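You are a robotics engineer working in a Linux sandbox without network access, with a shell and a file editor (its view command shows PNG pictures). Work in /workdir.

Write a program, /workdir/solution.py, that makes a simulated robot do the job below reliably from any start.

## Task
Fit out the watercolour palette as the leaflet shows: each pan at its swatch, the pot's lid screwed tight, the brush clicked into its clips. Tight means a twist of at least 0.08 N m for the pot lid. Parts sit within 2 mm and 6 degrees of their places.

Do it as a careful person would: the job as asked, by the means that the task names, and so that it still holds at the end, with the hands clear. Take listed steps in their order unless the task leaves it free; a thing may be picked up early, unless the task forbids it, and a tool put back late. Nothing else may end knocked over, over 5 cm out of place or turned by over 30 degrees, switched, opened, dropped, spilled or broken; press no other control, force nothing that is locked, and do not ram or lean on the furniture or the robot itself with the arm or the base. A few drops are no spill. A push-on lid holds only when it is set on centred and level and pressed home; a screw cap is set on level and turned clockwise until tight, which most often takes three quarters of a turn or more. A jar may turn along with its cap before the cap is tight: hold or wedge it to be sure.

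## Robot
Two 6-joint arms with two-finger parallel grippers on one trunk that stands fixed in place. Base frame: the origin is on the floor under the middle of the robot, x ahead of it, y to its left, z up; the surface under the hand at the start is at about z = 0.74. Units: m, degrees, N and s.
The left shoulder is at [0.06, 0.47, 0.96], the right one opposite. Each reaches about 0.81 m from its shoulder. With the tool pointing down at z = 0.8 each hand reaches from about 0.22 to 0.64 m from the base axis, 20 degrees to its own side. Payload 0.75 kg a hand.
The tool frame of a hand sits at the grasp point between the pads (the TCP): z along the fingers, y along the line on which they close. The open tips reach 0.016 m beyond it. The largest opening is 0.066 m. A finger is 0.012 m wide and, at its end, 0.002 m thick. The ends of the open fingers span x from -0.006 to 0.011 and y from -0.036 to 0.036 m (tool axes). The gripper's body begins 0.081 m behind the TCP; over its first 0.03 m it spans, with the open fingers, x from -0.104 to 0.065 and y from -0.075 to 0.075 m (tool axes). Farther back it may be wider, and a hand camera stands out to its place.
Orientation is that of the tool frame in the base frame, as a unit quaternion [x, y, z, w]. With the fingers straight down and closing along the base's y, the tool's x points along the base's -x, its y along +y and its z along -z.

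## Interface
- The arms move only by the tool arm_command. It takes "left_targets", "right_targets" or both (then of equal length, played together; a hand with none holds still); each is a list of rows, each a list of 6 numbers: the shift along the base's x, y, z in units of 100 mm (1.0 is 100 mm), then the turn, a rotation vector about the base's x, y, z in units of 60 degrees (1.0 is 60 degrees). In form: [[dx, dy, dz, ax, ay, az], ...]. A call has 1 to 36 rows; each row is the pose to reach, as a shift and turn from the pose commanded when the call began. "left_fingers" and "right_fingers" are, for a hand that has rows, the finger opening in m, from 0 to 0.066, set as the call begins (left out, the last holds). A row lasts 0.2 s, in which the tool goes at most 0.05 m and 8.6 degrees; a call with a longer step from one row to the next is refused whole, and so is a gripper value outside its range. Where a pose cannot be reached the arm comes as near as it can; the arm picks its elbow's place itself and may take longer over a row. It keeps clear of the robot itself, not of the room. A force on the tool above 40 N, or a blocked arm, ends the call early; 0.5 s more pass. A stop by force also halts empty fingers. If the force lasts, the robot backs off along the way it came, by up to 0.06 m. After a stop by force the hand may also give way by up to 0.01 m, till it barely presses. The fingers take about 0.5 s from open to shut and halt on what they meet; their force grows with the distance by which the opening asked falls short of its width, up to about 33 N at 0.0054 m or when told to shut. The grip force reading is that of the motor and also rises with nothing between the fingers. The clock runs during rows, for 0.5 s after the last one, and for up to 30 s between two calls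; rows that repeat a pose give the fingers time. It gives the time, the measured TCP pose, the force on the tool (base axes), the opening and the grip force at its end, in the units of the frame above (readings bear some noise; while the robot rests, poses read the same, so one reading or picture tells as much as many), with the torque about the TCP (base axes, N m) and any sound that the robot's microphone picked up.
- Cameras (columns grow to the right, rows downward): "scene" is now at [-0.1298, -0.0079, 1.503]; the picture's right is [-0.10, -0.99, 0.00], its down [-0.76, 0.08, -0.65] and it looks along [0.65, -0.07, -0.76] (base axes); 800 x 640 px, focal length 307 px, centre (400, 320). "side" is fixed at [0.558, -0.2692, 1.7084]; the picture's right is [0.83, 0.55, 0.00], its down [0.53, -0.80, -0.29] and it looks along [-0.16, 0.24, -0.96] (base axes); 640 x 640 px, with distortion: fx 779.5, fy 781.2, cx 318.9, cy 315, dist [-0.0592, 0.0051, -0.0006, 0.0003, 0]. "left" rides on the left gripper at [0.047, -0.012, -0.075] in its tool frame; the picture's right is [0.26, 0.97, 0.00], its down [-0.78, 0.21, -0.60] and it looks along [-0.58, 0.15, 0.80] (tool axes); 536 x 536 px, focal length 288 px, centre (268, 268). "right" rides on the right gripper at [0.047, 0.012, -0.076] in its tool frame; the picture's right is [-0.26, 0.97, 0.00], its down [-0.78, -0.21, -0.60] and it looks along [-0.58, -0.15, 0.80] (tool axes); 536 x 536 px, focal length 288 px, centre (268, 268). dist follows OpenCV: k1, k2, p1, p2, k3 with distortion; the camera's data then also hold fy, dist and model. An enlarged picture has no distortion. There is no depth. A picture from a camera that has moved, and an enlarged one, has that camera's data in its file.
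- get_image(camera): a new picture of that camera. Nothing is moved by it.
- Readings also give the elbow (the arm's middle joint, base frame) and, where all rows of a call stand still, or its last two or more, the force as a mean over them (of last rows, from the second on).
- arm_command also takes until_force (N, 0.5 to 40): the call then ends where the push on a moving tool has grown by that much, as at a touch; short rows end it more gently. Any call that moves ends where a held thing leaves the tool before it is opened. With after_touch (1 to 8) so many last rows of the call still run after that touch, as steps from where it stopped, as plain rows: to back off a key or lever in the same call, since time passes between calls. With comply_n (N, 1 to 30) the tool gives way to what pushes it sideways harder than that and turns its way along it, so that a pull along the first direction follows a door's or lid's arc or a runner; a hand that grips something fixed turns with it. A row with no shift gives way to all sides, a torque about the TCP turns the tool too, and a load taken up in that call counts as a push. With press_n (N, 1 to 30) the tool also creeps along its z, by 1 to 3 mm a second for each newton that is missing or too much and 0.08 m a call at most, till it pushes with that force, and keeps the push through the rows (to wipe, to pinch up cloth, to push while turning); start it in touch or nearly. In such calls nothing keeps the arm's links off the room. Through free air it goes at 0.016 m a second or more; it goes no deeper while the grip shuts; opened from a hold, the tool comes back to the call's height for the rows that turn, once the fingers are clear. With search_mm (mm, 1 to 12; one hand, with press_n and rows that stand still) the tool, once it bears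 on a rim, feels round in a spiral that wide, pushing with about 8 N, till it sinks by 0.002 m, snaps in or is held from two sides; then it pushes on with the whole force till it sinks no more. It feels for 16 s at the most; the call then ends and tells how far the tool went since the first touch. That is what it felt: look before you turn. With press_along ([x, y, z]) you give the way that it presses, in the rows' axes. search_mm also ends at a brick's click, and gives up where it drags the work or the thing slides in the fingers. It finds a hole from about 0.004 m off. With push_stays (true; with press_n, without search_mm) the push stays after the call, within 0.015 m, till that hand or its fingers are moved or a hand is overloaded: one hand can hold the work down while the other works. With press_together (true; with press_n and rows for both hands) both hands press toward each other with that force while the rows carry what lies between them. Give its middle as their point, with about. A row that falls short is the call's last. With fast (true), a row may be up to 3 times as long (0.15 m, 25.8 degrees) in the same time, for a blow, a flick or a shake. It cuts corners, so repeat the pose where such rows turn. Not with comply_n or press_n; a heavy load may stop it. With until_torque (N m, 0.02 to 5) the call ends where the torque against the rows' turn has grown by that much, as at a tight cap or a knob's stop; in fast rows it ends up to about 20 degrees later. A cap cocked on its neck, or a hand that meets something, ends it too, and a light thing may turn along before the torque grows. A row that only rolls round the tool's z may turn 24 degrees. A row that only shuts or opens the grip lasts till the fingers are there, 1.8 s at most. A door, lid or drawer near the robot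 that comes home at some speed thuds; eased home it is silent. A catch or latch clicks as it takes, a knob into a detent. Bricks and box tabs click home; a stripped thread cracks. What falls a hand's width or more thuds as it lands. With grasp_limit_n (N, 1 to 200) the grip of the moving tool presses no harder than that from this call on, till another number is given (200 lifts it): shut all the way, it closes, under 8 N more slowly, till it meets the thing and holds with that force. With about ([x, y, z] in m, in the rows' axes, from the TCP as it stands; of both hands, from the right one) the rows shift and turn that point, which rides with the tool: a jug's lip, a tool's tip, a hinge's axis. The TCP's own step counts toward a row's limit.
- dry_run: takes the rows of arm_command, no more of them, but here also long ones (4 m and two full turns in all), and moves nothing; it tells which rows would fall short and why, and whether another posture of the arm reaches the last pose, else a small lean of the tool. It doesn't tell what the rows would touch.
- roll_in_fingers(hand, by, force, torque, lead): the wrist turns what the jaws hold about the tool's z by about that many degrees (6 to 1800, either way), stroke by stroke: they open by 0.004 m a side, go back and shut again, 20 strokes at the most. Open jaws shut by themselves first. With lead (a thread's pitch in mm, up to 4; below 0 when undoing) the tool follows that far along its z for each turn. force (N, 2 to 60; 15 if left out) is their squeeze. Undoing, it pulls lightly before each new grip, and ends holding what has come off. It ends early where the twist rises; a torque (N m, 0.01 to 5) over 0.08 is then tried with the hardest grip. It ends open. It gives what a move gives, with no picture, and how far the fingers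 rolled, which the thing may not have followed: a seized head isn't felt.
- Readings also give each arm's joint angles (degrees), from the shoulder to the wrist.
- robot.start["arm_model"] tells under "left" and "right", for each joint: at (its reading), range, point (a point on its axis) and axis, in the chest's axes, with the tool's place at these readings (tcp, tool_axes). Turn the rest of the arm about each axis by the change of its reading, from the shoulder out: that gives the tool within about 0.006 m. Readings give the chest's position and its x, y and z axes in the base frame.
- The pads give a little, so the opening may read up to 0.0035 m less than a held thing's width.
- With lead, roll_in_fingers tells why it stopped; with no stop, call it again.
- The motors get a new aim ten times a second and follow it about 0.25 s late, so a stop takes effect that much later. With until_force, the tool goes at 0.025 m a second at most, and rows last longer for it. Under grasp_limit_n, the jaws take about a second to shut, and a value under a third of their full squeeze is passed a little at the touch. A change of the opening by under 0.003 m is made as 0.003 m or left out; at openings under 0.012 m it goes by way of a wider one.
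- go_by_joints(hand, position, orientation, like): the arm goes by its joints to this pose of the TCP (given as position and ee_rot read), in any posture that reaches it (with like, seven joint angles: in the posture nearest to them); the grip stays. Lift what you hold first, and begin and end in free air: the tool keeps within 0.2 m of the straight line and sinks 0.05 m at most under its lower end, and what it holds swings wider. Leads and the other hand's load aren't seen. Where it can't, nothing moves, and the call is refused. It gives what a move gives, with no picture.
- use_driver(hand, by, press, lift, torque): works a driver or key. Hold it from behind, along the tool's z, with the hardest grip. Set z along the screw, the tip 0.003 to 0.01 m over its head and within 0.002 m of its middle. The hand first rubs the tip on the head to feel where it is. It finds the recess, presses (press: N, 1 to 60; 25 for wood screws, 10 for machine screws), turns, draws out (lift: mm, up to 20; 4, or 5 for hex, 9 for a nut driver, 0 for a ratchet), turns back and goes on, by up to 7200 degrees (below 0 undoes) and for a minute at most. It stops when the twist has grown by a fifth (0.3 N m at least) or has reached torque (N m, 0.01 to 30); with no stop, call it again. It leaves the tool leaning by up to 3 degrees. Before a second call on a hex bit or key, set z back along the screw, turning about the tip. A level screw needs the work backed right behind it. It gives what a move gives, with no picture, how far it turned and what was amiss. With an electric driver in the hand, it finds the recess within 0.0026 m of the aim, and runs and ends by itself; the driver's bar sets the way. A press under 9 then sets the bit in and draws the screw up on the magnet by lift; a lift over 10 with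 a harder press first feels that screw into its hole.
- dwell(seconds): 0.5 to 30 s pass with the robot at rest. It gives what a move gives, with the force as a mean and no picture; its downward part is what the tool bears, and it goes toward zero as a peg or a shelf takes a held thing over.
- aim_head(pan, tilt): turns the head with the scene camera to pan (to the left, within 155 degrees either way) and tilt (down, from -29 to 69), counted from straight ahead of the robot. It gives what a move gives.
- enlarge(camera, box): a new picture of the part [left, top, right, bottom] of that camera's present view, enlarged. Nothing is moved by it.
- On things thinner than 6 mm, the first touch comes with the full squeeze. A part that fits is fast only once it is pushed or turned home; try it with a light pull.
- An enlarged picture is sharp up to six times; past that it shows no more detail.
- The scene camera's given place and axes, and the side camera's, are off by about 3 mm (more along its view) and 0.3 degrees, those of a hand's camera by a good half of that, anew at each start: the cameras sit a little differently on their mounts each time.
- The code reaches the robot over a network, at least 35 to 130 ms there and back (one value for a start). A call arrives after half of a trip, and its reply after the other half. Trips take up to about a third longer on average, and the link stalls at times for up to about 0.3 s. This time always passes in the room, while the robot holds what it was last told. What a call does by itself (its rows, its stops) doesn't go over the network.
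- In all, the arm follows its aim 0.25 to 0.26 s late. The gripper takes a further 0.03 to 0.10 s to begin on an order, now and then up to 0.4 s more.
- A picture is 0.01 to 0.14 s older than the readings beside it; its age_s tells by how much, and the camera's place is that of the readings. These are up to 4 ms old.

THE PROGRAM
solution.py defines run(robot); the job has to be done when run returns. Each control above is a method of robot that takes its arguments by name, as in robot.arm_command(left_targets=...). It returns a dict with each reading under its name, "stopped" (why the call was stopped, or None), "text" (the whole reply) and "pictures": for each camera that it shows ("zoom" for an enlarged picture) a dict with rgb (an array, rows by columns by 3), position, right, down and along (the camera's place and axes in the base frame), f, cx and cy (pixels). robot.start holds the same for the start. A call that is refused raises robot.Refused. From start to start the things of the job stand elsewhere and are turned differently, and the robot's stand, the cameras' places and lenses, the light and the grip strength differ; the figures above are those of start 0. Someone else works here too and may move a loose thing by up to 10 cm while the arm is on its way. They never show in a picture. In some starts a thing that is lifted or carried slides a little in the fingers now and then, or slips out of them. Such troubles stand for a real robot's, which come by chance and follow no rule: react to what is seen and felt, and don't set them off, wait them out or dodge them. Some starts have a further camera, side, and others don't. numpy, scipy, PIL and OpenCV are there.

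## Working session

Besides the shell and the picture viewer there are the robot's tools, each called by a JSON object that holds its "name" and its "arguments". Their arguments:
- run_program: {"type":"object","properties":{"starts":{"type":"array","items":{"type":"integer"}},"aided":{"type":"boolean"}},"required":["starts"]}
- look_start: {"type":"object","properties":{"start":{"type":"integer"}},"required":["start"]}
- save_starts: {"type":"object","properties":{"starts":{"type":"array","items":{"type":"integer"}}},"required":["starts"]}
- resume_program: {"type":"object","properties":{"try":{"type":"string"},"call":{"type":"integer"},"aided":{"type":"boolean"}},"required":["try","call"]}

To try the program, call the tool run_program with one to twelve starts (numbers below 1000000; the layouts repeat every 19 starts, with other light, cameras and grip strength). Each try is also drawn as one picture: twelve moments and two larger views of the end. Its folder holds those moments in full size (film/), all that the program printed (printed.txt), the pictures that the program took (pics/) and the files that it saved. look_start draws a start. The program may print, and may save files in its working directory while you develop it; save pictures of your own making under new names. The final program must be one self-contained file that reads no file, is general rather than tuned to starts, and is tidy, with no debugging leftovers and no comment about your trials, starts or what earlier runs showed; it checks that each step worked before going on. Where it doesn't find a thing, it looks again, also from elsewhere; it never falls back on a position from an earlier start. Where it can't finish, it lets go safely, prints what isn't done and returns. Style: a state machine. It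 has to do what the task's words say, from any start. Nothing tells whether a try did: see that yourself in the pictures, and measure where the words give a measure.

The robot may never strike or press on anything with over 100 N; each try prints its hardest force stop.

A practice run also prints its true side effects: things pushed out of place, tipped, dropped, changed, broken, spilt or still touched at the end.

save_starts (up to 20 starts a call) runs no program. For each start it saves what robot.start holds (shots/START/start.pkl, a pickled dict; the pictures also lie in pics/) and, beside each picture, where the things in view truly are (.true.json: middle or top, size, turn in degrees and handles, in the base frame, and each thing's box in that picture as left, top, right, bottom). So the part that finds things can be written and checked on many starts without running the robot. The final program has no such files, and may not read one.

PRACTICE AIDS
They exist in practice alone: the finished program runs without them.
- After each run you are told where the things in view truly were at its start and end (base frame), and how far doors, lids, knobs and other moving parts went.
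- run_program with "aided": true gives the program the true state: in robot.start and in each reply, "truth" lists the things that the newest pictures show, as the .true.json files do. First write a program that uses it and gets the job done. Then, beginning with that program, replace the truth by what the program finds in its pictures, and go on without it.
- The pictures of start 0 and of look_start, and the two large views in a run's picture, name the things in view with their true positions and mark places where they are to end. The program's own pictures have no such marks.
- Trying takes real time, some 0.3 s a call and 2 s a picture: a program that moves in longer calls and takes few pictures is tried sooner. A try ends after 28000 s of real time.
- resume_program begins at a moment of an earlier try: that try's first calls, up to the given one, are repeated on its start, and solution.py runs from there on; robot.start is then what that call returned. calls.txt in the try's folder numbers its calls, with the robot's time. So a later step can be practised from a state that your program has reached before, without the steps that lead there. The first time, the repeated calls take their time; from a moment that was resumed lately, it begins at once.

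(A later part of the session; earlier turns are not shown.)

```bash
cd /workdir && cat src/20_vision.py
```

```text
# ---------------------------------------------------------------- pictures

class Shot:
    """A picture, the pose of its camera, and a mask of what the robot or a part hides in it."""

    def __init__(self, picture, pose=None, camera="scene"):
        self.rgb, self.camera = picture["rgb"].astype(np.float32), camera
        self.focal = picture["f"]
        self.centre = np.array([picture["cx"], picture["cy"]])
        axes = np.stack([picture["right"], picture["down"], picture["along"]], 1)
        given = frame(Rotation.from_matrix(axes).as_matrix(), picture["position"])
        self.pose = given if pose is None else pose
        self.hidden = np.zeros(self.rgb.shape[:2], np.uint8)
        self.hidden[:3] = self.hidden[-3:] = self.hidden[:, :3] = self.hidden[:, -3:] = 1

    def project(self, points):
        local = (points - self.pose[:3, 3]) @ self.pose[:3, :3]
        return local[..., :2] / np.maximum(local[..., 2:], 1e-4) * self.focal + self.centre

    def hide(self, points, margin=2):
        hull = cv2.convexHull(np.clip(self.project(points), -9000, 9000).astype(np.int32))
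        cv2.fillConvexPoly(self.hidden, hull, 1)
        cv2.polylines(self.hidden, [hull], True, 1, 2 * margin + 1)

    def shows(self, pixels):
        height, width = self.hidden.shape
        columns = np.clip(pixels[..., 0], 0, width - 1).astype(int)
        rows = np.clip(pixels[..., 1], 0, height - 1).astype(int)
        return self.hidden[rows, columns] == 0

    def sample(self, pixels):
        pixels = np.clip(pixels - 0.5, -9, 9000).astype(np.float32)
        return cv2.remap(self.rgb, pixels[..., 0], pixels[..., 1], cv2.INTER_LINEAR,
                         borderMode=cv2.BORDER_REPLICATE)

    def colour(self, pose, points):
        """Median colour at these points of a thing, or None where too few of them show."""
        pixels = self.project(apply(pose, points))
        pixels = pixels[self.shows(pixels)]
        return np.median(self.sample(pixels[None])[0], 0) if len(pixels) > 0.2 * len(points) else None

    def from_above(self, pose, half, step):
        """The picture laid onto the xy plane of a pose: colours (rows are y) and where they show."""
        x, y = np.meshgrid(*[np.arange(-round(h / step), round(h / step) + 1) * step for h in half])
        pixels = self.project(apply(pose, np.stack([x, y, 0 * x], -1)))
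        return self.sample(pixels), self.shows(pixels)

    def edges_near(self, pixels, normals, signs, reach):
        """Offsets along the normals to the strongest edge of the right sign, and which were found."""
        steps = np.arange(-reach - 2, reach + 2.01, 0.5)
        line = pixels[:, None] + normals[:, None] * steps[:, None]
        along = normals[:, None, ::-1] * [1, -1]
        profile = sum(self.sample(line + along * k) for k in (-1, 0, 1)) / 3
        slope = 2 * gaussian_filter1d(profile, 1.5, axis=1, order=1)
        strength = norm(slope, axis=2) * (slope.sum(2) * signs[:, None] >= 0)
        score = np.sqrt(strength) * np.exp(-0.5 * (steps / reach) ** 2) * self.shows(line)
        score[:, 1:-1] *= (strength[:, 1:-1] >= strength[:, 2:]) & (strength[:, 1:-1] >= strength[:, :-2])
        score[:, :4] = score[:, -4:] = 0
        best, index = score.argmax(1).clip(1, len(steps) - 2), np.arange(len(pixels))
        before, peak, after = (strength[index, best + k] for k in (-1, 0, 1))
        fraction = np.clip(0.5 * (before - after) / np.minimum(before - 2 * peak + after, -1e-6), -1, 1)
        return steps[best] + 0.5 * fraction, (score[index, best] > 0) & (peak > 7)


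class Fit:
    """The pose of a shape that best explains its edges in a picture, starting from a guess.

    info is what the picture alone tells about the pose; support is the share of the edge points in
    view that lie on an edge, and seen the share of all its edge points that are in view.
    """

    def __init__(self, shot, shape, guess, covariance, reaches=(6, 4, 2.5, 1.5), start=None):
        self.pose = guess if start is None else start
        self.info, self.support, self.seen = np.zeros((6, 6)), 0.0, 0.0
        prior, bloom = np.diag(np.r_[np.zeros(6), 1 / 0.3 ** 2]), 0.2
        prior[:6, :6] = inv(covariance)
        points, tangents, signs = shape.edges(apply(inv(self.pose), shot.pose[:3, 3]), reaches[0] > 8)
        for reach in reaches:
            pixels = shot.project(apply(self.pose, points))
            along = shot.project(apply(self.pose, points + tangents * 1e-4)) - pixels
            normals = along[:, ::-1] * [1, -1] / (norm(along, axis=1)[:, None] + 1e-12)
            visible = shot.shows(pixels)
            self.seen = visible.mean()
            offsets, found = shot.edges_near(pixels, normals, signs, reach)
            found &= visible
            if found.sum() < 8:
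                self.support = 0.0
                return
            local, normal, sign = points[found], normals[found], signs[found]
            target = pixels[found] + normal * offsets[found, None]
            moved = [shot.project(apply(self.pose @ twist(step), local)) for step in np.eye(6) * 1e-5]
            jacobian = np.stack([((m - pixels[found]) * normal).sum(1) / 1e-5 for m in moved] + [-sign], 1)
            noise = (0.2 * reach) ** 2 * max(1.0, found.sum() / 25)
            for _ in range(4):
                error = ((target - shot.project(apply(self.pose, local))) * normal).sum(1) + bloom * sign
                weighted = jacobian.T / (noise * (1 + (error / (0.25 * reach)) ** 2))
                off = np.r_[untwist(inv(guess) @ self.pose), bloom - 0.2]
                step = np.linalg.solve(weighted @ jacobian + prior, weighted @ error - prior @ off)
                self.pose, bloom = self.pose @ twist(step[:6]), bloom + step[6]
        info = weighted @ jacobian
        self.info = info[:6, :6] - np.outer(info[:6, 6], info[6, :6]) / (info[6, 6] + prior[6, 6])
        self.support = (abs(error) < 0.8).sum() / visible.sum()

    @property
    def score(self):
        return self.support * np.sqrt(self.seen)


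def best_fit(shot, shape, guess, covariance, starts, reaches=(8, 5, 3, 2, 1.5)):
    """The best of the fits from several starting poses; a near perfect one ends the search."""
    fits = []
    for start in starts:
        fits.append(Fit(shot, shape, guess, covariance, reaches, start))
        if fits[-1].support > 0.93:
            return fits[-1]
    return max(fits, key=lambda fit: fit.score)


def matches(shot, shape, centre, half, count):
    """Level poses in a box round a point at which the shape's top face matches edges in the picture."""
    step = 2 * MM if shape is PALETTE else MM
    image, shown = shot.from_above(shift(*centre), half, step)
    image = cv2.GaussianBlur(image, (0, 0), 0.7)
    dx, dy = (cv2.Sobel(image, -1, *order, scale=1 / 8) for order in ((1, 0), (0, 1)))
    weight = cv2.erode(shown.astype(np.uint8), np.ones((5, 5))) / ((dx ** 2 + dy ** 2).sum(2) + 8.0 ** 2)
    fields = (dx ** 2 - dy ** 2).sum(2) * weight, (2 * dx * dy).sum(2) * weight
    points, tangents, _ = shape.top.arrays()
    radius = norm(points[:, :2], axis=1).max()
    size = int(radius / step) + 2
    yaws = np.arange(0, 2 * np.pi / shape.symmetry, 2 * step / radius) if shape.symmetry else np.zeros(1)
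    best, best_yaw = np.full(shown.shape, -1.0), np.zeros(shown.shape)
    for yaw in yaws:
        cells = np.rint(apply(turn(Z, yaw), points)[:, :2] / step).astype(int) + size
        angles = 2 * (np.arctan2(tangents[:, 1], tangents[:, 0]) + yaw)
        score = 0
        for field, part in zip(fields, (np.cos(angles), np.sin(angles))):
            kernel = np.zeros((2 * size + 1,) * 2, np.float32)
            np.add.at(kernel, (cells[:, 1], cells[:, 0]), -part / len(points))
            score = score + cv2.filter2D(field, -1, kernel, borderType=cv2.BORDER_CONSTANT)
        best_yaw[score > best] = yaw
        best = np.maximum(best, score)
    peaks = np.argwhere(best == maximum_filter(best, 11))
    peaks = peaks[np.argsort(-best[tuple(peaks.T)])[:count]]
    middle = np.array(shown.shape) // 2
    return [flat(*(centre + np.r_[(peak - middle)[::-1] * step, 0]), best_yaw[tuple(peak)]) for peak in peaks]


def brush_matches(shot, centre, half):
    """Level poses at which the brush would cover a long red streak, one of their ends meeting."""
    image, shown = shot.from_above(shift(*centre), half, MM)
    red, green, blue = cv2.GaussianBlur(image, (0, 0), 1).transpose(2, 0, 1)
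    mask = (shown & (red - green > 0.22 * red + 5 + 2 * np.maximum(green - blue, 0))).astype(np.uint8)
    count, labels = cv2.connectedComponents(cv2.morphologyEx(mask, cv2.MORPH_CLOSE, np.ones((5, 5))))
    poses = []
    for label in 1 + np.flatnonzero(np.bincount(labels.ravel())[1:] > 150):
        cells = (np.argwhere(labels == label) - np.array(shown.shape) // 2)[:, ::-1] * MM + centre[:2]
        middle = cells.mean(0)
        length, width = np.linalg.svd(cells - middle, full_matrices=False)[2]
        if np.ptp(cells @ length) > 45 * MM and np.std(cells @ width) < 4 * MM:
            for way in (length, -length):
                along = (cells - middle) @ way
                for x in (along.max() - 52 * MM, along.min() + 80 * MM):
                    poses.append(flat(*(middle + x * way), centre[2], np.arctan2(way[1], way[0])))
    return poses


def looks_right(shot, shape, pose):
    """Whether a thing whose edges fit also has the shape's colours."""
    face = shot.colour(pose, shape.face)
    if face is None:
        return False
    white = np.percentile(shot.rgb[::4, ::4].mean(2), 98)
    if shape is BRUSH:
        ferrule = shot.colour(pose, BRUSH.ferrule)
        return face[0] > 1.2 * face[1] and (ferrule is None or ferrule[1] - ferrule[2] > 0.15 * ferrule[0])
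    if shape is LID:
        return face.mean() < 0.7 * white and np.ptp(face) < 0.15 * white
    return shape is not DISH or face.min() > 0.5 * white


def search(shot, shape, centre, half, count):
    """Fits of the things of this shape that lie in a box round a point, the best first."""
    centre = np.asarray(centre)
    guesses = brush_matches(shot, centre, half) if shape is BRUSH else matches(shot, shape, centre, half, count)
    fits = [Fit(shot, shape, guess, spread(3, 1, 0.5, 4), (5, 3, 2, 1.5, 1.5)) for guess in guesses]
    kept = []
    for fit in sorted(fits, key=lambda fit: -fit.score):
        alone = all(norm(fit.pose[:2, 3] - other.pose[:2, 3]) > 15 * MM for other in kept)
        if alone and fit.support > 0.68 and fit.seen > 0.4 and looks_right(shot, shape, fit.pose):
            kept.append(fit)
    return kept


def paint_misfit(colour, swatch):
    """How badly a paint matches a swatch, allowing for other light and some glare."""
    terms = np.vstack([np.c_[swatch, np.ones(3)], [30, 0], [0, 0.2]])
    wanted = np.r_[colour, 30, 0]
    return norm(terms @ np.linalg.lstsq(terms, wanted, rcond=None)[0] - wanted)
```

```bash
cd /workdir && cat src/30_arm.py
```

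```text
# ---------------------------------------------------------------- the arms

DOWN = frame(np.diag([-1.0, 1, -1]))
WIDE_OPEN = 0.066
CAMERA_MOUNTS = {
    "left": frame(Rotation.from_quat([-0.249, -0.1915, 0.5789, 0.7525]).as_matrix(), (0.0473, -0.0126, -0.0755)),
    "right": frame(Rotation.from_quat([-0.1915, -0.249, 0.7525, 0.5789]).as_matrix(), (0.0473, 0.0126, -0.0755)),
}


class Trouble(Exception):
    """A step did not work."""


def about_y(angle):
    c, s = np.cos(angle), np.sin(angle)
    return np.array([[c, 0, s], [0, 1, 0], [-s, 0, c]])


def about_z(angle):
    c, s = np.cos(angle), np.sin(angle)
    return np.array([[c, -s, 0], [s, c, 0], [0, 0, 1]])


def wrapped(angle):
    return (angle + np.pi) % (2 * np.pi) - np.pi


class Link:
    """The robot, its newest readings and what it has heard."""

    def __init__(self, robot):
        self.robot, self.now, self.sounds = robot, robot.start, ""

    def call(self, name, **arguments):
        reply = getattr(self.robot, name)(**arguments)
        if "left_position" in reply:
            self.now = reply
        self.sounds += f" {reply.get('heard') or ''}".rstrip()
        return reply

    def picture(self, camera, box=None):
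        if box is None:
            return self.call("get_image", camera=camera)["pictures"][camera]
        return self.call("enlarge", camera=camera, box=[int(edge) for edge in box])["pictures"]["zoom"]


class Arm:
    """One arm with its hand camera. Poses are true ones: the readings, corrected by what it has seen.

    The joints sag and stick, so each is aimed past its goal by its sag and its play.
    """
    PLAY = np.array([0.11, 0.7, 0.32, 0.1, 0.2, 0.13]) * DEG
    STIFFNESS = np.array([70, 250, 370, 30, 80, 15])
    LOWEST = np.array([-120, -60, 5, -110, 15, -173]) * DEG
    HIGHEST = np.array([120, 69.5, 170, 110, 124, 173]) * DEG

    def __init__(self, link, hand):
        self.link, self.hand = link, hand
        start = link.robot.start
        model = start["arm_model"][hand]
        points = np.array(model["point"] + [model["tcp"]]) + start["chest position"]
        self.shoulder = points[1]
        self.upper, self.fore, self.length = norm(np.diff(points[[1, 3, 5, 7]], axis=0), axis=1)
        self.crank = np.arccos((points[3, 2] - points[1, 2]) / self.upper) - model["at"][1] * DEG
        self.errors = np.zeros(9)
        self.doubt = np.diag(np.r_[np.array([1.3, 0.8, 0.9, 3.5, 3, 3.5]) * DEG, np.array([6, 4, 2]) * MM] ** 2)
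        self.mount = CAMERA_MOUNTS[hand]
        self.wish = self.joints
        self.aim = self.inverse(shift(*start[hand + "_position"]) @ shift(z=6 * MM) @ DOWN)
        self.bias, self.load = np.zeros(6), np.zeros(6)
        self.aim_known = True
        self.in_hand = None
        self.held = None
        self.find_mount(start["pictures"][hand])

    # kinematics

    def forward(self, q):
        base = about_z(q[0])
        forearm = base @ about_y(q[1] + q[2])
        tool = forearm @ about_z(q[3]) @ about_y(q[4]) @ about_z(q[5])
        elbow = self.shoulder + self.upper * (base @ about_y(q[1] + self.crank))[:, 2]
        return frame(tool, elbow + self.fore * forearm[:, 2] + self.length * tool[:, 2])

    def inverse(self, pose):
        wrist = pose[:3, 3] - self.length * pose[:3, 2] - self.shoulder
        a, b, d = self.upper, self.fore, norm(wrist)
        azimuth, polar = np.arctan2(wrist[1], wrist[0]), np.arccos(wrist[2] / d)
        upper = polar - np.arccos(min(1, (a * a + d * d - b * b) / (2 * a * d)))
        fore = polar + np.arccos(min(1, (b * b + d * d - a * a) / (2 * b * d)))
        r = (about_z(azimuth) @ about_y(fore)).T @ pose[:3, :3]
        return np.array([azimuth, upper - self.crank, fore - upper + self.crank, np.arctan2(r[1, 2], r[0, 2]),
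                         np.arccos(np.clip(r[2, 2], -1, 1)), np.arctan2(r[2, 1], -r[2, 0])])

    def true_pose(self, q, errors):
        return shift(*errors[6:]) @ self.forward(q + errors[:6])

    def solve(self, pose):
        """The joint readings at which the tool truly has this pose."""
        return wrapped(self.inverse(shift(*-self.errors[6:]) @ pose) - self.errors[:6])

    def strain(self, pose):
        """0 for an easy pose, growing towards the joints' limits; infinite with too little to spare."""
        q = self.solve(pose)
        spare = np.minimum(q - self.LOWEST, self.HIGHEST - q)
        return np.inf if spare.min() < 3 * DEG else (np.maximum(0, 1.5 - spare / (10 * DEG)) ** 2).sum()

    def sag(self, q):
        upper, fore = np.sin(q[1] + self.crank), np.sin(q[1] + q[2])
        tool = self.forward(q)[:2, 2] @ [np.cos(q[0]), np.sin(q[0])]
        return self.bias + np.array([0, -1.14 * upper - 0.32 * fore + 0.16 * tool, -0.26 * fore - 0.51 * tool,
                                     0, -0.28 * tool, 0]) * DEG

    def give(self, q, push):
        """How far the joints give way when the tool pushes downwards with this force."""
        drop = [self.forward(q)[2, 3] - self.forward(q + step)[2, 3] for step in np.eye(6) * 1e-5]
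        return push * np.array(drop) / 1e-5 / self.STIFFNESS

    # readings

    @property
    def joints(self):
        now = self.link.now
        return self.inverse(frame(Rotation.from_quat(now[self.hand + "_ee_rot"]).as_matrix(),
                                  now[self.hand + "_position"]))

    @property
    def pose(self):
        return self.true_pose(self.joints, self.errors)

    @property
    def gap(self):
        return self.link.now[self.hand + "_finger_gap"]

    @property
    def force(self):
        return self.link.now[self.hand + "_wrist_force"][2]

    @property
    def torque(self):
        return self.link.now[self.hand + "_ft_torque"][2]

    # seeing

    def find_mount(self, picture):
        """Where the camera sits, from the open fingertips in its picture; tells whether they were found."""
        shot = Shot(picture, CAMERA_MOUNTS[self.hand])
        starts = [shift(x, y) for x, y in itertools.product((0, -2.5 * MM, 2.5 * MM), repeat=2)]
        fit = best_fit(shot, Fingers, np.eye(4), spread(1.5, 1.5, 0.12, 0.12), starts)
        if fit.support > 0.8:
            self.mount = inv(fit.pose) @ shot.pose
        return fit.support > 0.8

    def shoot(self):
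        shot = Shot(self.link.picture(self.hand), self.pose @ self.mount, self.hand)
        for side in (-1, 1):
            shot.hide(apply(self.pose, Fingers.finger(side, self.gap)))
        return shot

    def learn(self, fit, known, covariance):
        """Refine the joint offsets by a thing just seen, whose pose is known so well; gives its pose anew."""
        q, relative = self.joints, inv(self.pose) @ fit.pose

        def misfit(errors):
            return untwist(inv(known) @ self.true_pose(q, errors) @ relative)

        noise = inv(fit.info + np.eye(6)) + covariance + spread(0.8, 0.8, 0.2, 0.15)
        slope = np.stack([(misfit(self.errors + step) - misfit(self.errors)) / 1e-5 for step in np.eye(9) * 1e-5], 1)
        gain = self.doubt @ slope.T @ inv(slope @ self.doubt @ slope.T + noise)
        self.errors = self.errors - gain @ misfit(self.errors)
        self.doubt = self.doubt - gain @ slope @ self.doubt
        self.doubt += np.diag(np.r_[np.full(6, 0.03 * DEG), np.full(3, 0.2 * MM)] ** 2)
        return self.pose @ relative

    # moving

    def sweep(self, start, end, step=0.03):
        """Poses between two, the wrist going straight while the hand turns the way that its roll allows."""
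        change = self.solve(end) - self.solve(start)
        yaw = np.arctan2(end[1, 1], end[0, 1]) - np.arctan2(start[1, 1], start[0, 1])
        yaw = change[0] - change[5] + wrapped(yaw - change[0] + change[5])
        rest = rotvec(about_z(-yaw) @ end[:3, :3] @ start[:3, :3].T)
        first, last = (pose[:3, 3] - self.length * pose[:3, 2] * [1, 1, 0] for pose in (start, end))
        count = int(max(norm(last - first), np.hypot(yaw, norm(rest)) * 0.26) / step) + 1
        poses = []
        for share in np.arange(1, count + 1) / count:
            tool = about_z(share * yaw) @ rot(share * rest) @ start[:3, :3]
            poses.append(frame(tool, first + share * (last - first) + self.length * tool[:, 2] * [1, 1, 0]))
        return poses

    def follow(self, poses, pressing=False, push=0.0):
        """Go through these poses. While pressing, go on from the last goal instead of from the reading."""
        wish = self.wish if pressing else self.joints
        slack = self.aim - wish - self.sag(wish) - self.load
        self.load = self.give(wish, push)
        aims = []
        for goal in map(self.solve, poses):
            if (goal < self.LOWEST).any() or (goal > self.HIGHEST).any():
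                raise Trouble(f"the {self.hand} hand can't reach its goal")
            band = self.PLAY + np.maximum(0, abs(slack) - self.PLAY) * np.exp(-abs(goal - wish) / (3 * DEG))
            slack = np.clip(slack + 12 * (goal - wish), np.where(slack < 0, -band, -self.PLAY),
                            np.where(slack > 0, band, self.PLAY))
            if push:
                slack = self.PLAY * [0, 1, 0, 0, 0, 0]
            aims.append(goal + self.sag(goal) + slack + self.load)
            wish = goal
        self.wish = wish
        aims.append(aims[-1])
        while aims:
            rows, reached = self.rows_towards(aims)
            self.command(rows)
            self.aim = reached
        if not pressing:
            self.bias += 0.25 * np.clip(wish - self.joints, -0.5 * DEG, 0.5 * DEG)

    def rows_towards(self, aims):
        """Takes as many aims off the list as fit into one call; gives their rows and the last of them."""
        origin, reached, rows = self.forward(self.aim), self.aim, [np.zeros(6)]
        while aims and len(rows) <= 36 and norm(rows[-1][3:]) < 2.5:
            pose = self.forward(aims[0])
            row = np.r_[(pose[:3, 3] - origin[:3, 3]) * 10, rotvec(pose @ inv(origin)) / (60 * DEG)]
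            if norm((row - rows[-1])[:3]) > 0.49 or norm((row - rows[-1])[3:]) > 0.141:
                aims.insert(0, (reached + aims[0]) / 2)
            else:
                rows.append(row)
                reached = aims.pop(0)
        return rows[1:], reached

    def command(self, rows, fingers=None, **options):
        options[self.hand + "_targets"] = np.asarray(rows, float).tolist()
        if fingers is not None:
            options[self.hand + "_fingers"] = float(np.clip(fingers, 0, WIDE_OPEN))
        stopped = self.link.call("arm_command", **options)["stopped"]
        if stopped:
            self.wish, self.load, self.aim_known = self.joints, np.zeros(6), False
            self.aim = self.wish + self.sag(self.wish)
            raise Trouble(f"the {self.hand} hand was stopped: {stopped}")

    def renew_aim(self):
        """A stop leaves the commanded pose unknown; a move by the joints sets it outright."""
        pose = self.forward(self.aim)
        self.link.call("go_by_joints", hand=self.hand, position=pose[:3, 3].tolist(),
                       orientation=Rotation.from_matrix(pose[:3, :3]).as_quat().tolist())
        self.aim_known = True

    def go(self, *goals, pressing=False, push=0.0):
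        """Go through these poses on straight ways."""
        poses = [self.true_pose(self.wish, self.errors) if pressing else self.pose]
        for goal in goals:
            poses += self.sweep(poses[-1], goal)
        self.follow(poses[1:], pressing, push)

    def settle(self, goal, sideways, height, tries=5):
        """Go to a pose nearby, and correct until the tool is this close to it."""
        for _ in range(tries):
            off, turned = self.pose[:3, 3] - goal[:3, 3], rotvec(self.pose @ inv(goal))
            if norm(off[:2]) < sideways and abs(off[2]) < height and norm(turned) < 0.8 * DEG:
                return
            self.go(goal)

    def at_own_height(self, goal):
        return shift(z=self.pose[2, 3] - goal[2, 3]) @ goal

    def feel_down(self, goal):
        """Sink towards a pose in small steps until the tool is there or bears on something."""
        bias = self.bias.copy()
        for _ in range(10 + int((self.pose - goal)[2, 3] / (2 * MM))):
            height = self.pose[2, 3]
            self.go(shift(z=-2 * MM) @ self.at_own_height(goal))
            lag = (self.aim - self.joints - self.sag(self.joints))[1]
            bears = height - self.pose[2, 3] < 0.6 * MM and (lag > 1.3 * DEG or self.force > 9)
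            if bears or self.pose[2, 3] < goal[2, 3]:
                break
        self.bias, self.wish = bias, self.joints

    def set_fingers(self, opening, **options):
        self.command([np.zeros(6)], opening, **options)
```

```bash
cd /workdir && cat src/40_bench.py
```

```text
# ---------------------------------------------------------------- the bench

BASE_PLATE = prism(box(100, 600, 80), 740, 835)


class Part:
    """A part, with its seat in the palette's frame, and its pose while it lies loose and is known."""

    def __init__(self, name, shape, x, y, z, swatch=None):
        self.name, self.shape, self.swatch = name, shape, swatch
        self.seat = shift(x * MM, y * MM, z * MM)
        self.pose = None
        self.placed = False


class Bench:
    """What is known of the table: the palette, the parts, and the height of all that is in the way."""
    MIDDLE, HALF = np.array([0.44, -0.04]), np.array([0.30, 0.52])

    def __init__(self):
        self.pans = [Part(f"pan {k + 1}", PAN, x, -2, 7.7, k) for k, x in enumerate(PALETTE.columns)]
        self.pot, self.lid = Part("pot", POT, 75, -58, 33.2), Part("lid", LID, 75, -58, 38)
        self.brush = Part("brush", BRUSH, 0, -96, 2.8)
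        self.parts = self.pans + [Part("mixing dish", DISH, -50, -54, 10.2), self.pot, self.lid, self.brush]
        self.palette = None
        self.swatches = {}
        self.clutter = self.heights = None

    def seat(self, part):
        return self.palette @ part.seat

    def where(self, part):
        return self.seat(part) if part.placed else part.pose

    def off_seat(self, part, pose):
        """How far a pose is from the part's seat, sideways and upwards."""
        off = apply(inv(self.seat(part)), pose[:3, 3])
        return norm(off[:2]), off[2]

    def on_palette(self, pose):
        return (abs(apply(inv(self.palette), pose[:3, 3])[:2]) < [0.115, 0.105]).all()

    def on_neck(self, lid_pose):
        sideways, height = self.off_seat(self.lid, lid_pose)
        return self.pot.placed and sideways < 5 * MM and height < 6 * MM

    def hide_placed(self, shot, but=None):
        """Mask the placed parts, except one and what that one covers."""
        for part in self.parts:
            if part.placed and part is not but and not (part is self.pot and but is self.lid):
                shot.hide(apply(self.seat(part), part.shape.body))

    # colours

    def note_swatches(self, shot, palette):
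        """Keep the swatches' colours as this camera shows them."""
        colours = self.swatches.setdefault(shot.camera, list(self.swatches.get("scene", [None] * 8)))
        for k, points in enumerate(PALETTE.swatches):
            colour = shot.colour(palette, points)
            colours[k] = colours[k] if colour is None else colour

    def misfits(self, shot, pose, points=PAN.face):
        """How much worse than its best match a paint matches each swatch."""
        colour = shot.colour(pose, points)
        if colour is None:
            return np.zeros(8)
        swatches = self.swatches.get(shot.camera, self.swatches["scene"])
        misfits = np.array([paint_misfit(colour, swatch) for swatch in swatches])
        return misfits - misfits.min()

    # finding things

    def lying(self, shot, shape, centre, half, count):
        """Fits of the things of this shape that lie on the table or on the palette, the best first."""
        fits = [fit for level in shape.levels for fit in search(shot, shape, (*centre, level), half, count)
                if not self.on_palette(fit.pose)]
        if (abs(self.palette[:2, 3] - centre) < np.add(half, 0.15)).all():
            level = shape.levels[-1] + PALETTE_TOP - TABLE
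            fits += [fit for fit in search(shot, shape, (*self.palette[:2, 3], level), (0.15, 0.15), 3)
                     if self.on_palette(fit.pose) and fit.support > 0.8]
        return sorted(fits, key=lambda fit: -fit.score)

    def forget_gone(self, shot):
        """Forget the loose parts whose places the picture shows without them."""
        for part in self.parts:
            if not part.placed and part.pose is not None:
                fit = Fit(shot, part.shape, part.pose, spread(3, 1, 0.5, 2), (5, 3, 2, 1.5))
                if fit.seen > 0.6 and fit.support < 0.65:
                    part.pose = None

    def register(self, shot, centre, half):
        """Find the missing parts that a picture shows in a box round a point."""
        for part in self.parts:
            if self.where(part) is not None:
                shot.hide(apply(self.where(part), part.shape.body))
        pans = [pan for pan in self.pans if self.where(pan) is None]
        if pans:
            fits = self.lying(shot, PAN, centre, half, len(pans) + 6)
            misfits = np.array([self.misfits(shot, fit.pose) for fit in fits]).reshape(-1, 8)
            misfits = misfits[:, [pan.swatch for pan in pans]]
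            for row, column in zip(*linear_sum_assignment(np.minimum(misfits, 10))):
                if misfits[row, column] < 5:
                    pans[column].pose = fits[row].pose
        for part in self.parts[len(self.pans):]:
            fits = self.lying(shot, part.shape, centre, half, 4) if self.where(part) is None else []
            if fits:
                part.pose = fits[0].pose
                shot.hide(apply(part.pose, part.shape.body))

    # keeping clear

    def map_clutter(self, shot):
        """Take what is neither bare table nor a known thing for low clutter, or far back for the leaflet."""
        shot.hide(apply(self.palette, PALETTE.body), 4)
        for part in self.parts:
            if self.where(part) is not None:
                shot.hide(apply(self.where(part), part.shape.body), 4)
        odd = []
        for level in (PALETTE_TOP, TABLE):
            image, shown = shot.from_above(shift(*self.MIDDLE, level), self.HALF, MM)
            red, green, blue = cv2.GaussianBlur(image, (0, 0), 1.2).transpose(2, 0, 1)
            blueness = (blue - red) / (blue + red + 1)
            odd.append(shown * (np.median(blueness[shown]) - blueness))
        paper = (odd[1] > 0.04) & (green > np.median(green[shown]))
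        paper[:, :self.cells([0.57, 0])[1]] = False
        behind = np.cumsum(cv2.morphologyEx(paper.astype(np.uint8), cv2.MORPH_OPEN, np.ones((9, 5))), 1) > 0
        leaflet = behind * 0.012 + np.cumsum(behind, 1) * MM / np.tan(20 * DEG)
        self.clutter = (TABLE + np.maximum(leaflet, 0.015 * (np.minimum(*odd) > 0.08))).astype(np.float32)

    def cells(self, points):
        cells = np.rint((np.asarray(points)[..., :2] - self.MIDDLE + self.HALF) / MM).astype(int)
        cells = np.clip(cells, 0, np.rint(2 * self.HALF / MM).astype(int))
        return cells[..., 1], cells[..., 0]

    def map_heights(self, but=None):
        """Heights of all but one part: as they are, with a narrow margin, and with a wide one."""
        bodies = [BASE_PLATE, apply(self.palette, PALETTE.shelf), apply(self.palette, PALETTE.insert)]
        bodies += [apply(self.where(part), part.shape.body) for part in self.parts
                   if part is not but and self.where(part) is not None]
        heights = self.clutter.copy()
        for body in sorted(bodies, key=lambda body: body[:, 2].max()):
            hull = cv2.convexHull(np.stack(self.cells(body)[::-1], 1).astype(np.int32))
            cv2.fillConvexPoly(heights, hull, float(body[:, 2].max()))
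        self.heights = [heights, cv2.dilate(heights, np.ones((7, 7))), cv2.dilate(heights, np.ones((25, 25))) + 0.01]

    def overlap(self, points, margin):
        """By how many millimetres these points dip into the heights."""
        return max(0.0, (self.heights[margin][self.cells(points)] - points[:, 2]).max() / MM)

    def crowding(self, tool, gap):
        """0 where the hand has room, growing as it comes close to things or into them."""
        tips, rest = (apply(tool, points) for points in Fingers.hull(gap))
        return (3 * max(0, self.overlap(tips, 0) - 3) + 0.4 * max(0, self.overlap(tips, 1) - 3)
                + 3 * self.overlap(rest, 0) + 0.15 * self.overlap(rest, 2))
```

```bash
cd /workdir && cat src/50_plan.py
```

```text
# ---------------------------------------------------------------- planning

HOVER = 0.035
TAKING_ROOM, LEAVING_ROOM = 0.009, 0.006


class Hold:
    """One way for an arm to hold a part. A positive lean brings the hand camera over the part.

    grip is the tool's pose in the part's frame.
    """

    def __init__(self, arm, shape, lean, crosswise):
        self.arm, self.shape, self.crosswise = arm, shape, crosswise
        tool = turn(Z, (shape.heading + 90 * crosswise) * DEG) @ DOWN @ turn(Y, lean * DEG)
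        lowest = apply(tool, Fingers.finger(1, 0))[:, 2].min()
        contact = apply(tool, [0 if shape is LID else Fingers.pad, 0, Fingers.tip - 3 * MM])
        self.grip = shift(shape.hold_x - contact[0], -contact[1], -shape.depth - lowest) @ tool
        self.width = shape.size[0 if crosswise else 1]
        self.cost = (lean / (30 if lean > 0 else 20)) ** 2

    def best_at(self, bench, pose, room=TAKING_ROOM):
        """The cost of using this hold on a part at that pose, and the variant of the pose that gives it."""
        costs = []
        for variant in self.shape.variants:
            tool = pose @ variant @ self.grip
            cost = self.arm.strain(tool) + self.arm.strain(shift(z=HOVER) @ tool) + tilt_of(variant) / (15 * DEG)
            costs.append(cost + bench.crowding(tool, self.width + room) if cost < np.inf else cost)
        return min(costs), self.shape.variants[np.argmin(costs)]


class Route:
    """Take the part, turned by one variant, and bring it to its seat, turned by another, or to a spot."""

    def __init__(self, cost, hold, taken, seated=None, spot=None):
        self.cost, self.hold, self.taken, self.seated, self.spot = cost, hold, taken, seated, spot


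class Planner:
    """The routes for one part. kept is the hold that an arm already has on it."""

    def __init__(self, bench, arms, part, kept):
        self.bench, self.shape = bench, part.shape
        bench.map_heights(but=part)
        holds = [Hold(arm, part.shape, lean, crosswise) for arm in arms for lean in part.shape.leans
                 for crosswise in range(1 + (part.shape is PAN))]
        if kept:
            self.takes = {kept: (0.0, None)}
        else:
            self.takes = {hold: hold.best_at(bench, levelled(part.pose)) for hold in holds}
        self.seats = {hold: hold.best_at(bench, bench.seat(part), LEAVING_ROOM)
                      for hold in holds + [kept] if hold and not hold.crosswise}

    def direct(self):
        return [Route(hold.cost + cost + self.seats[hold][0], hold, taken, self.seats[hold][1])
                for hold, (cost, taken) in self.takes.items() if hold in self.seats]

    def relayed(self):
        """Routes by way of a spot on the table, for where no one hold suits both ends."""
        firsts, seconds = (sorted(ends, key=lambda hold: hold.cost + ends[hold][0])[:3]
                           for ends in (self.takes, self.seats))
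        yaws = np.arange(0, 360 / self.shape.symmetry, 30) * DEG if self.shape.symmetry else [0]
        routes = []
        for spot, yaw in itertools.product(self.free_spots({firsts[0].arm, seconds[0].arm}), yaws):
            pose = spot @ turn(Z, yaw)
            onward = min(hold.cost + hold.best_at(self.bench, pose)[0] + self.seats[hold][0] for hold in seconds)
            for hold in firsts:
                cost, variant = hold.best_at(self.bench, pose)
                cost += 4 + min(onward, 1000) + hold.cost + self.takes[hold][0]
                routes.append(Route(cost, hold, self.takes[hold][1], spot=pose @ variant))
        return routes

    def free_spots(self, arms):
        """Some free places on the table that these arms reach easily."""
        def awkwardness(spot):
            reach = max(abs(norm(spot[:2, 3] - arm.shoulder[:2]) - 0.4) for arm in arms)
            return reach + 2 * max(0, 0.29 - spot[0, 3])

        radius = norm(self.shape.size[:2]) / 2 / MM
        footprint = np.vstack([prism(ring(r), 11, 11) for r in np.linspace(1, radius, 4)])
        spots = [shift(x, y, self.shape.levels[-1]) for x in np.arange(0.25, 0.56, 0.02)
                 for y in np.arange(-0.32, 0.33, 0.02) if not self.bench.overlap(footprint + [x, y, TABLE], 2)]
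        return sorted(spots, key=awkwardness)[:12]


def views(bench, arm, point):
    """Poses from which the arm's camera sees a point on the table well, the easiest first."""
    costs = []
    for heading, lean in itertools.product(range(0, 360, 30), (0, 15, -15, -30)):
        tool = flat(*point, heading * DEG) @ DOWN @ turn(Y, lean * DEG) @ shift(0.05, 0, -0.17)
        cost = arm.strain(tool) + (lean / 30) ** 2 + 30 * max(0, 0.2 - (tool @ arm.mount)[0, 3])
        if cost < np.inf:
            costs.append((cost + bench.crowding(tool, WIDE_OPEN), len(costs), tool))
    return [tool for _, _, tool in sorted(costs)]
```

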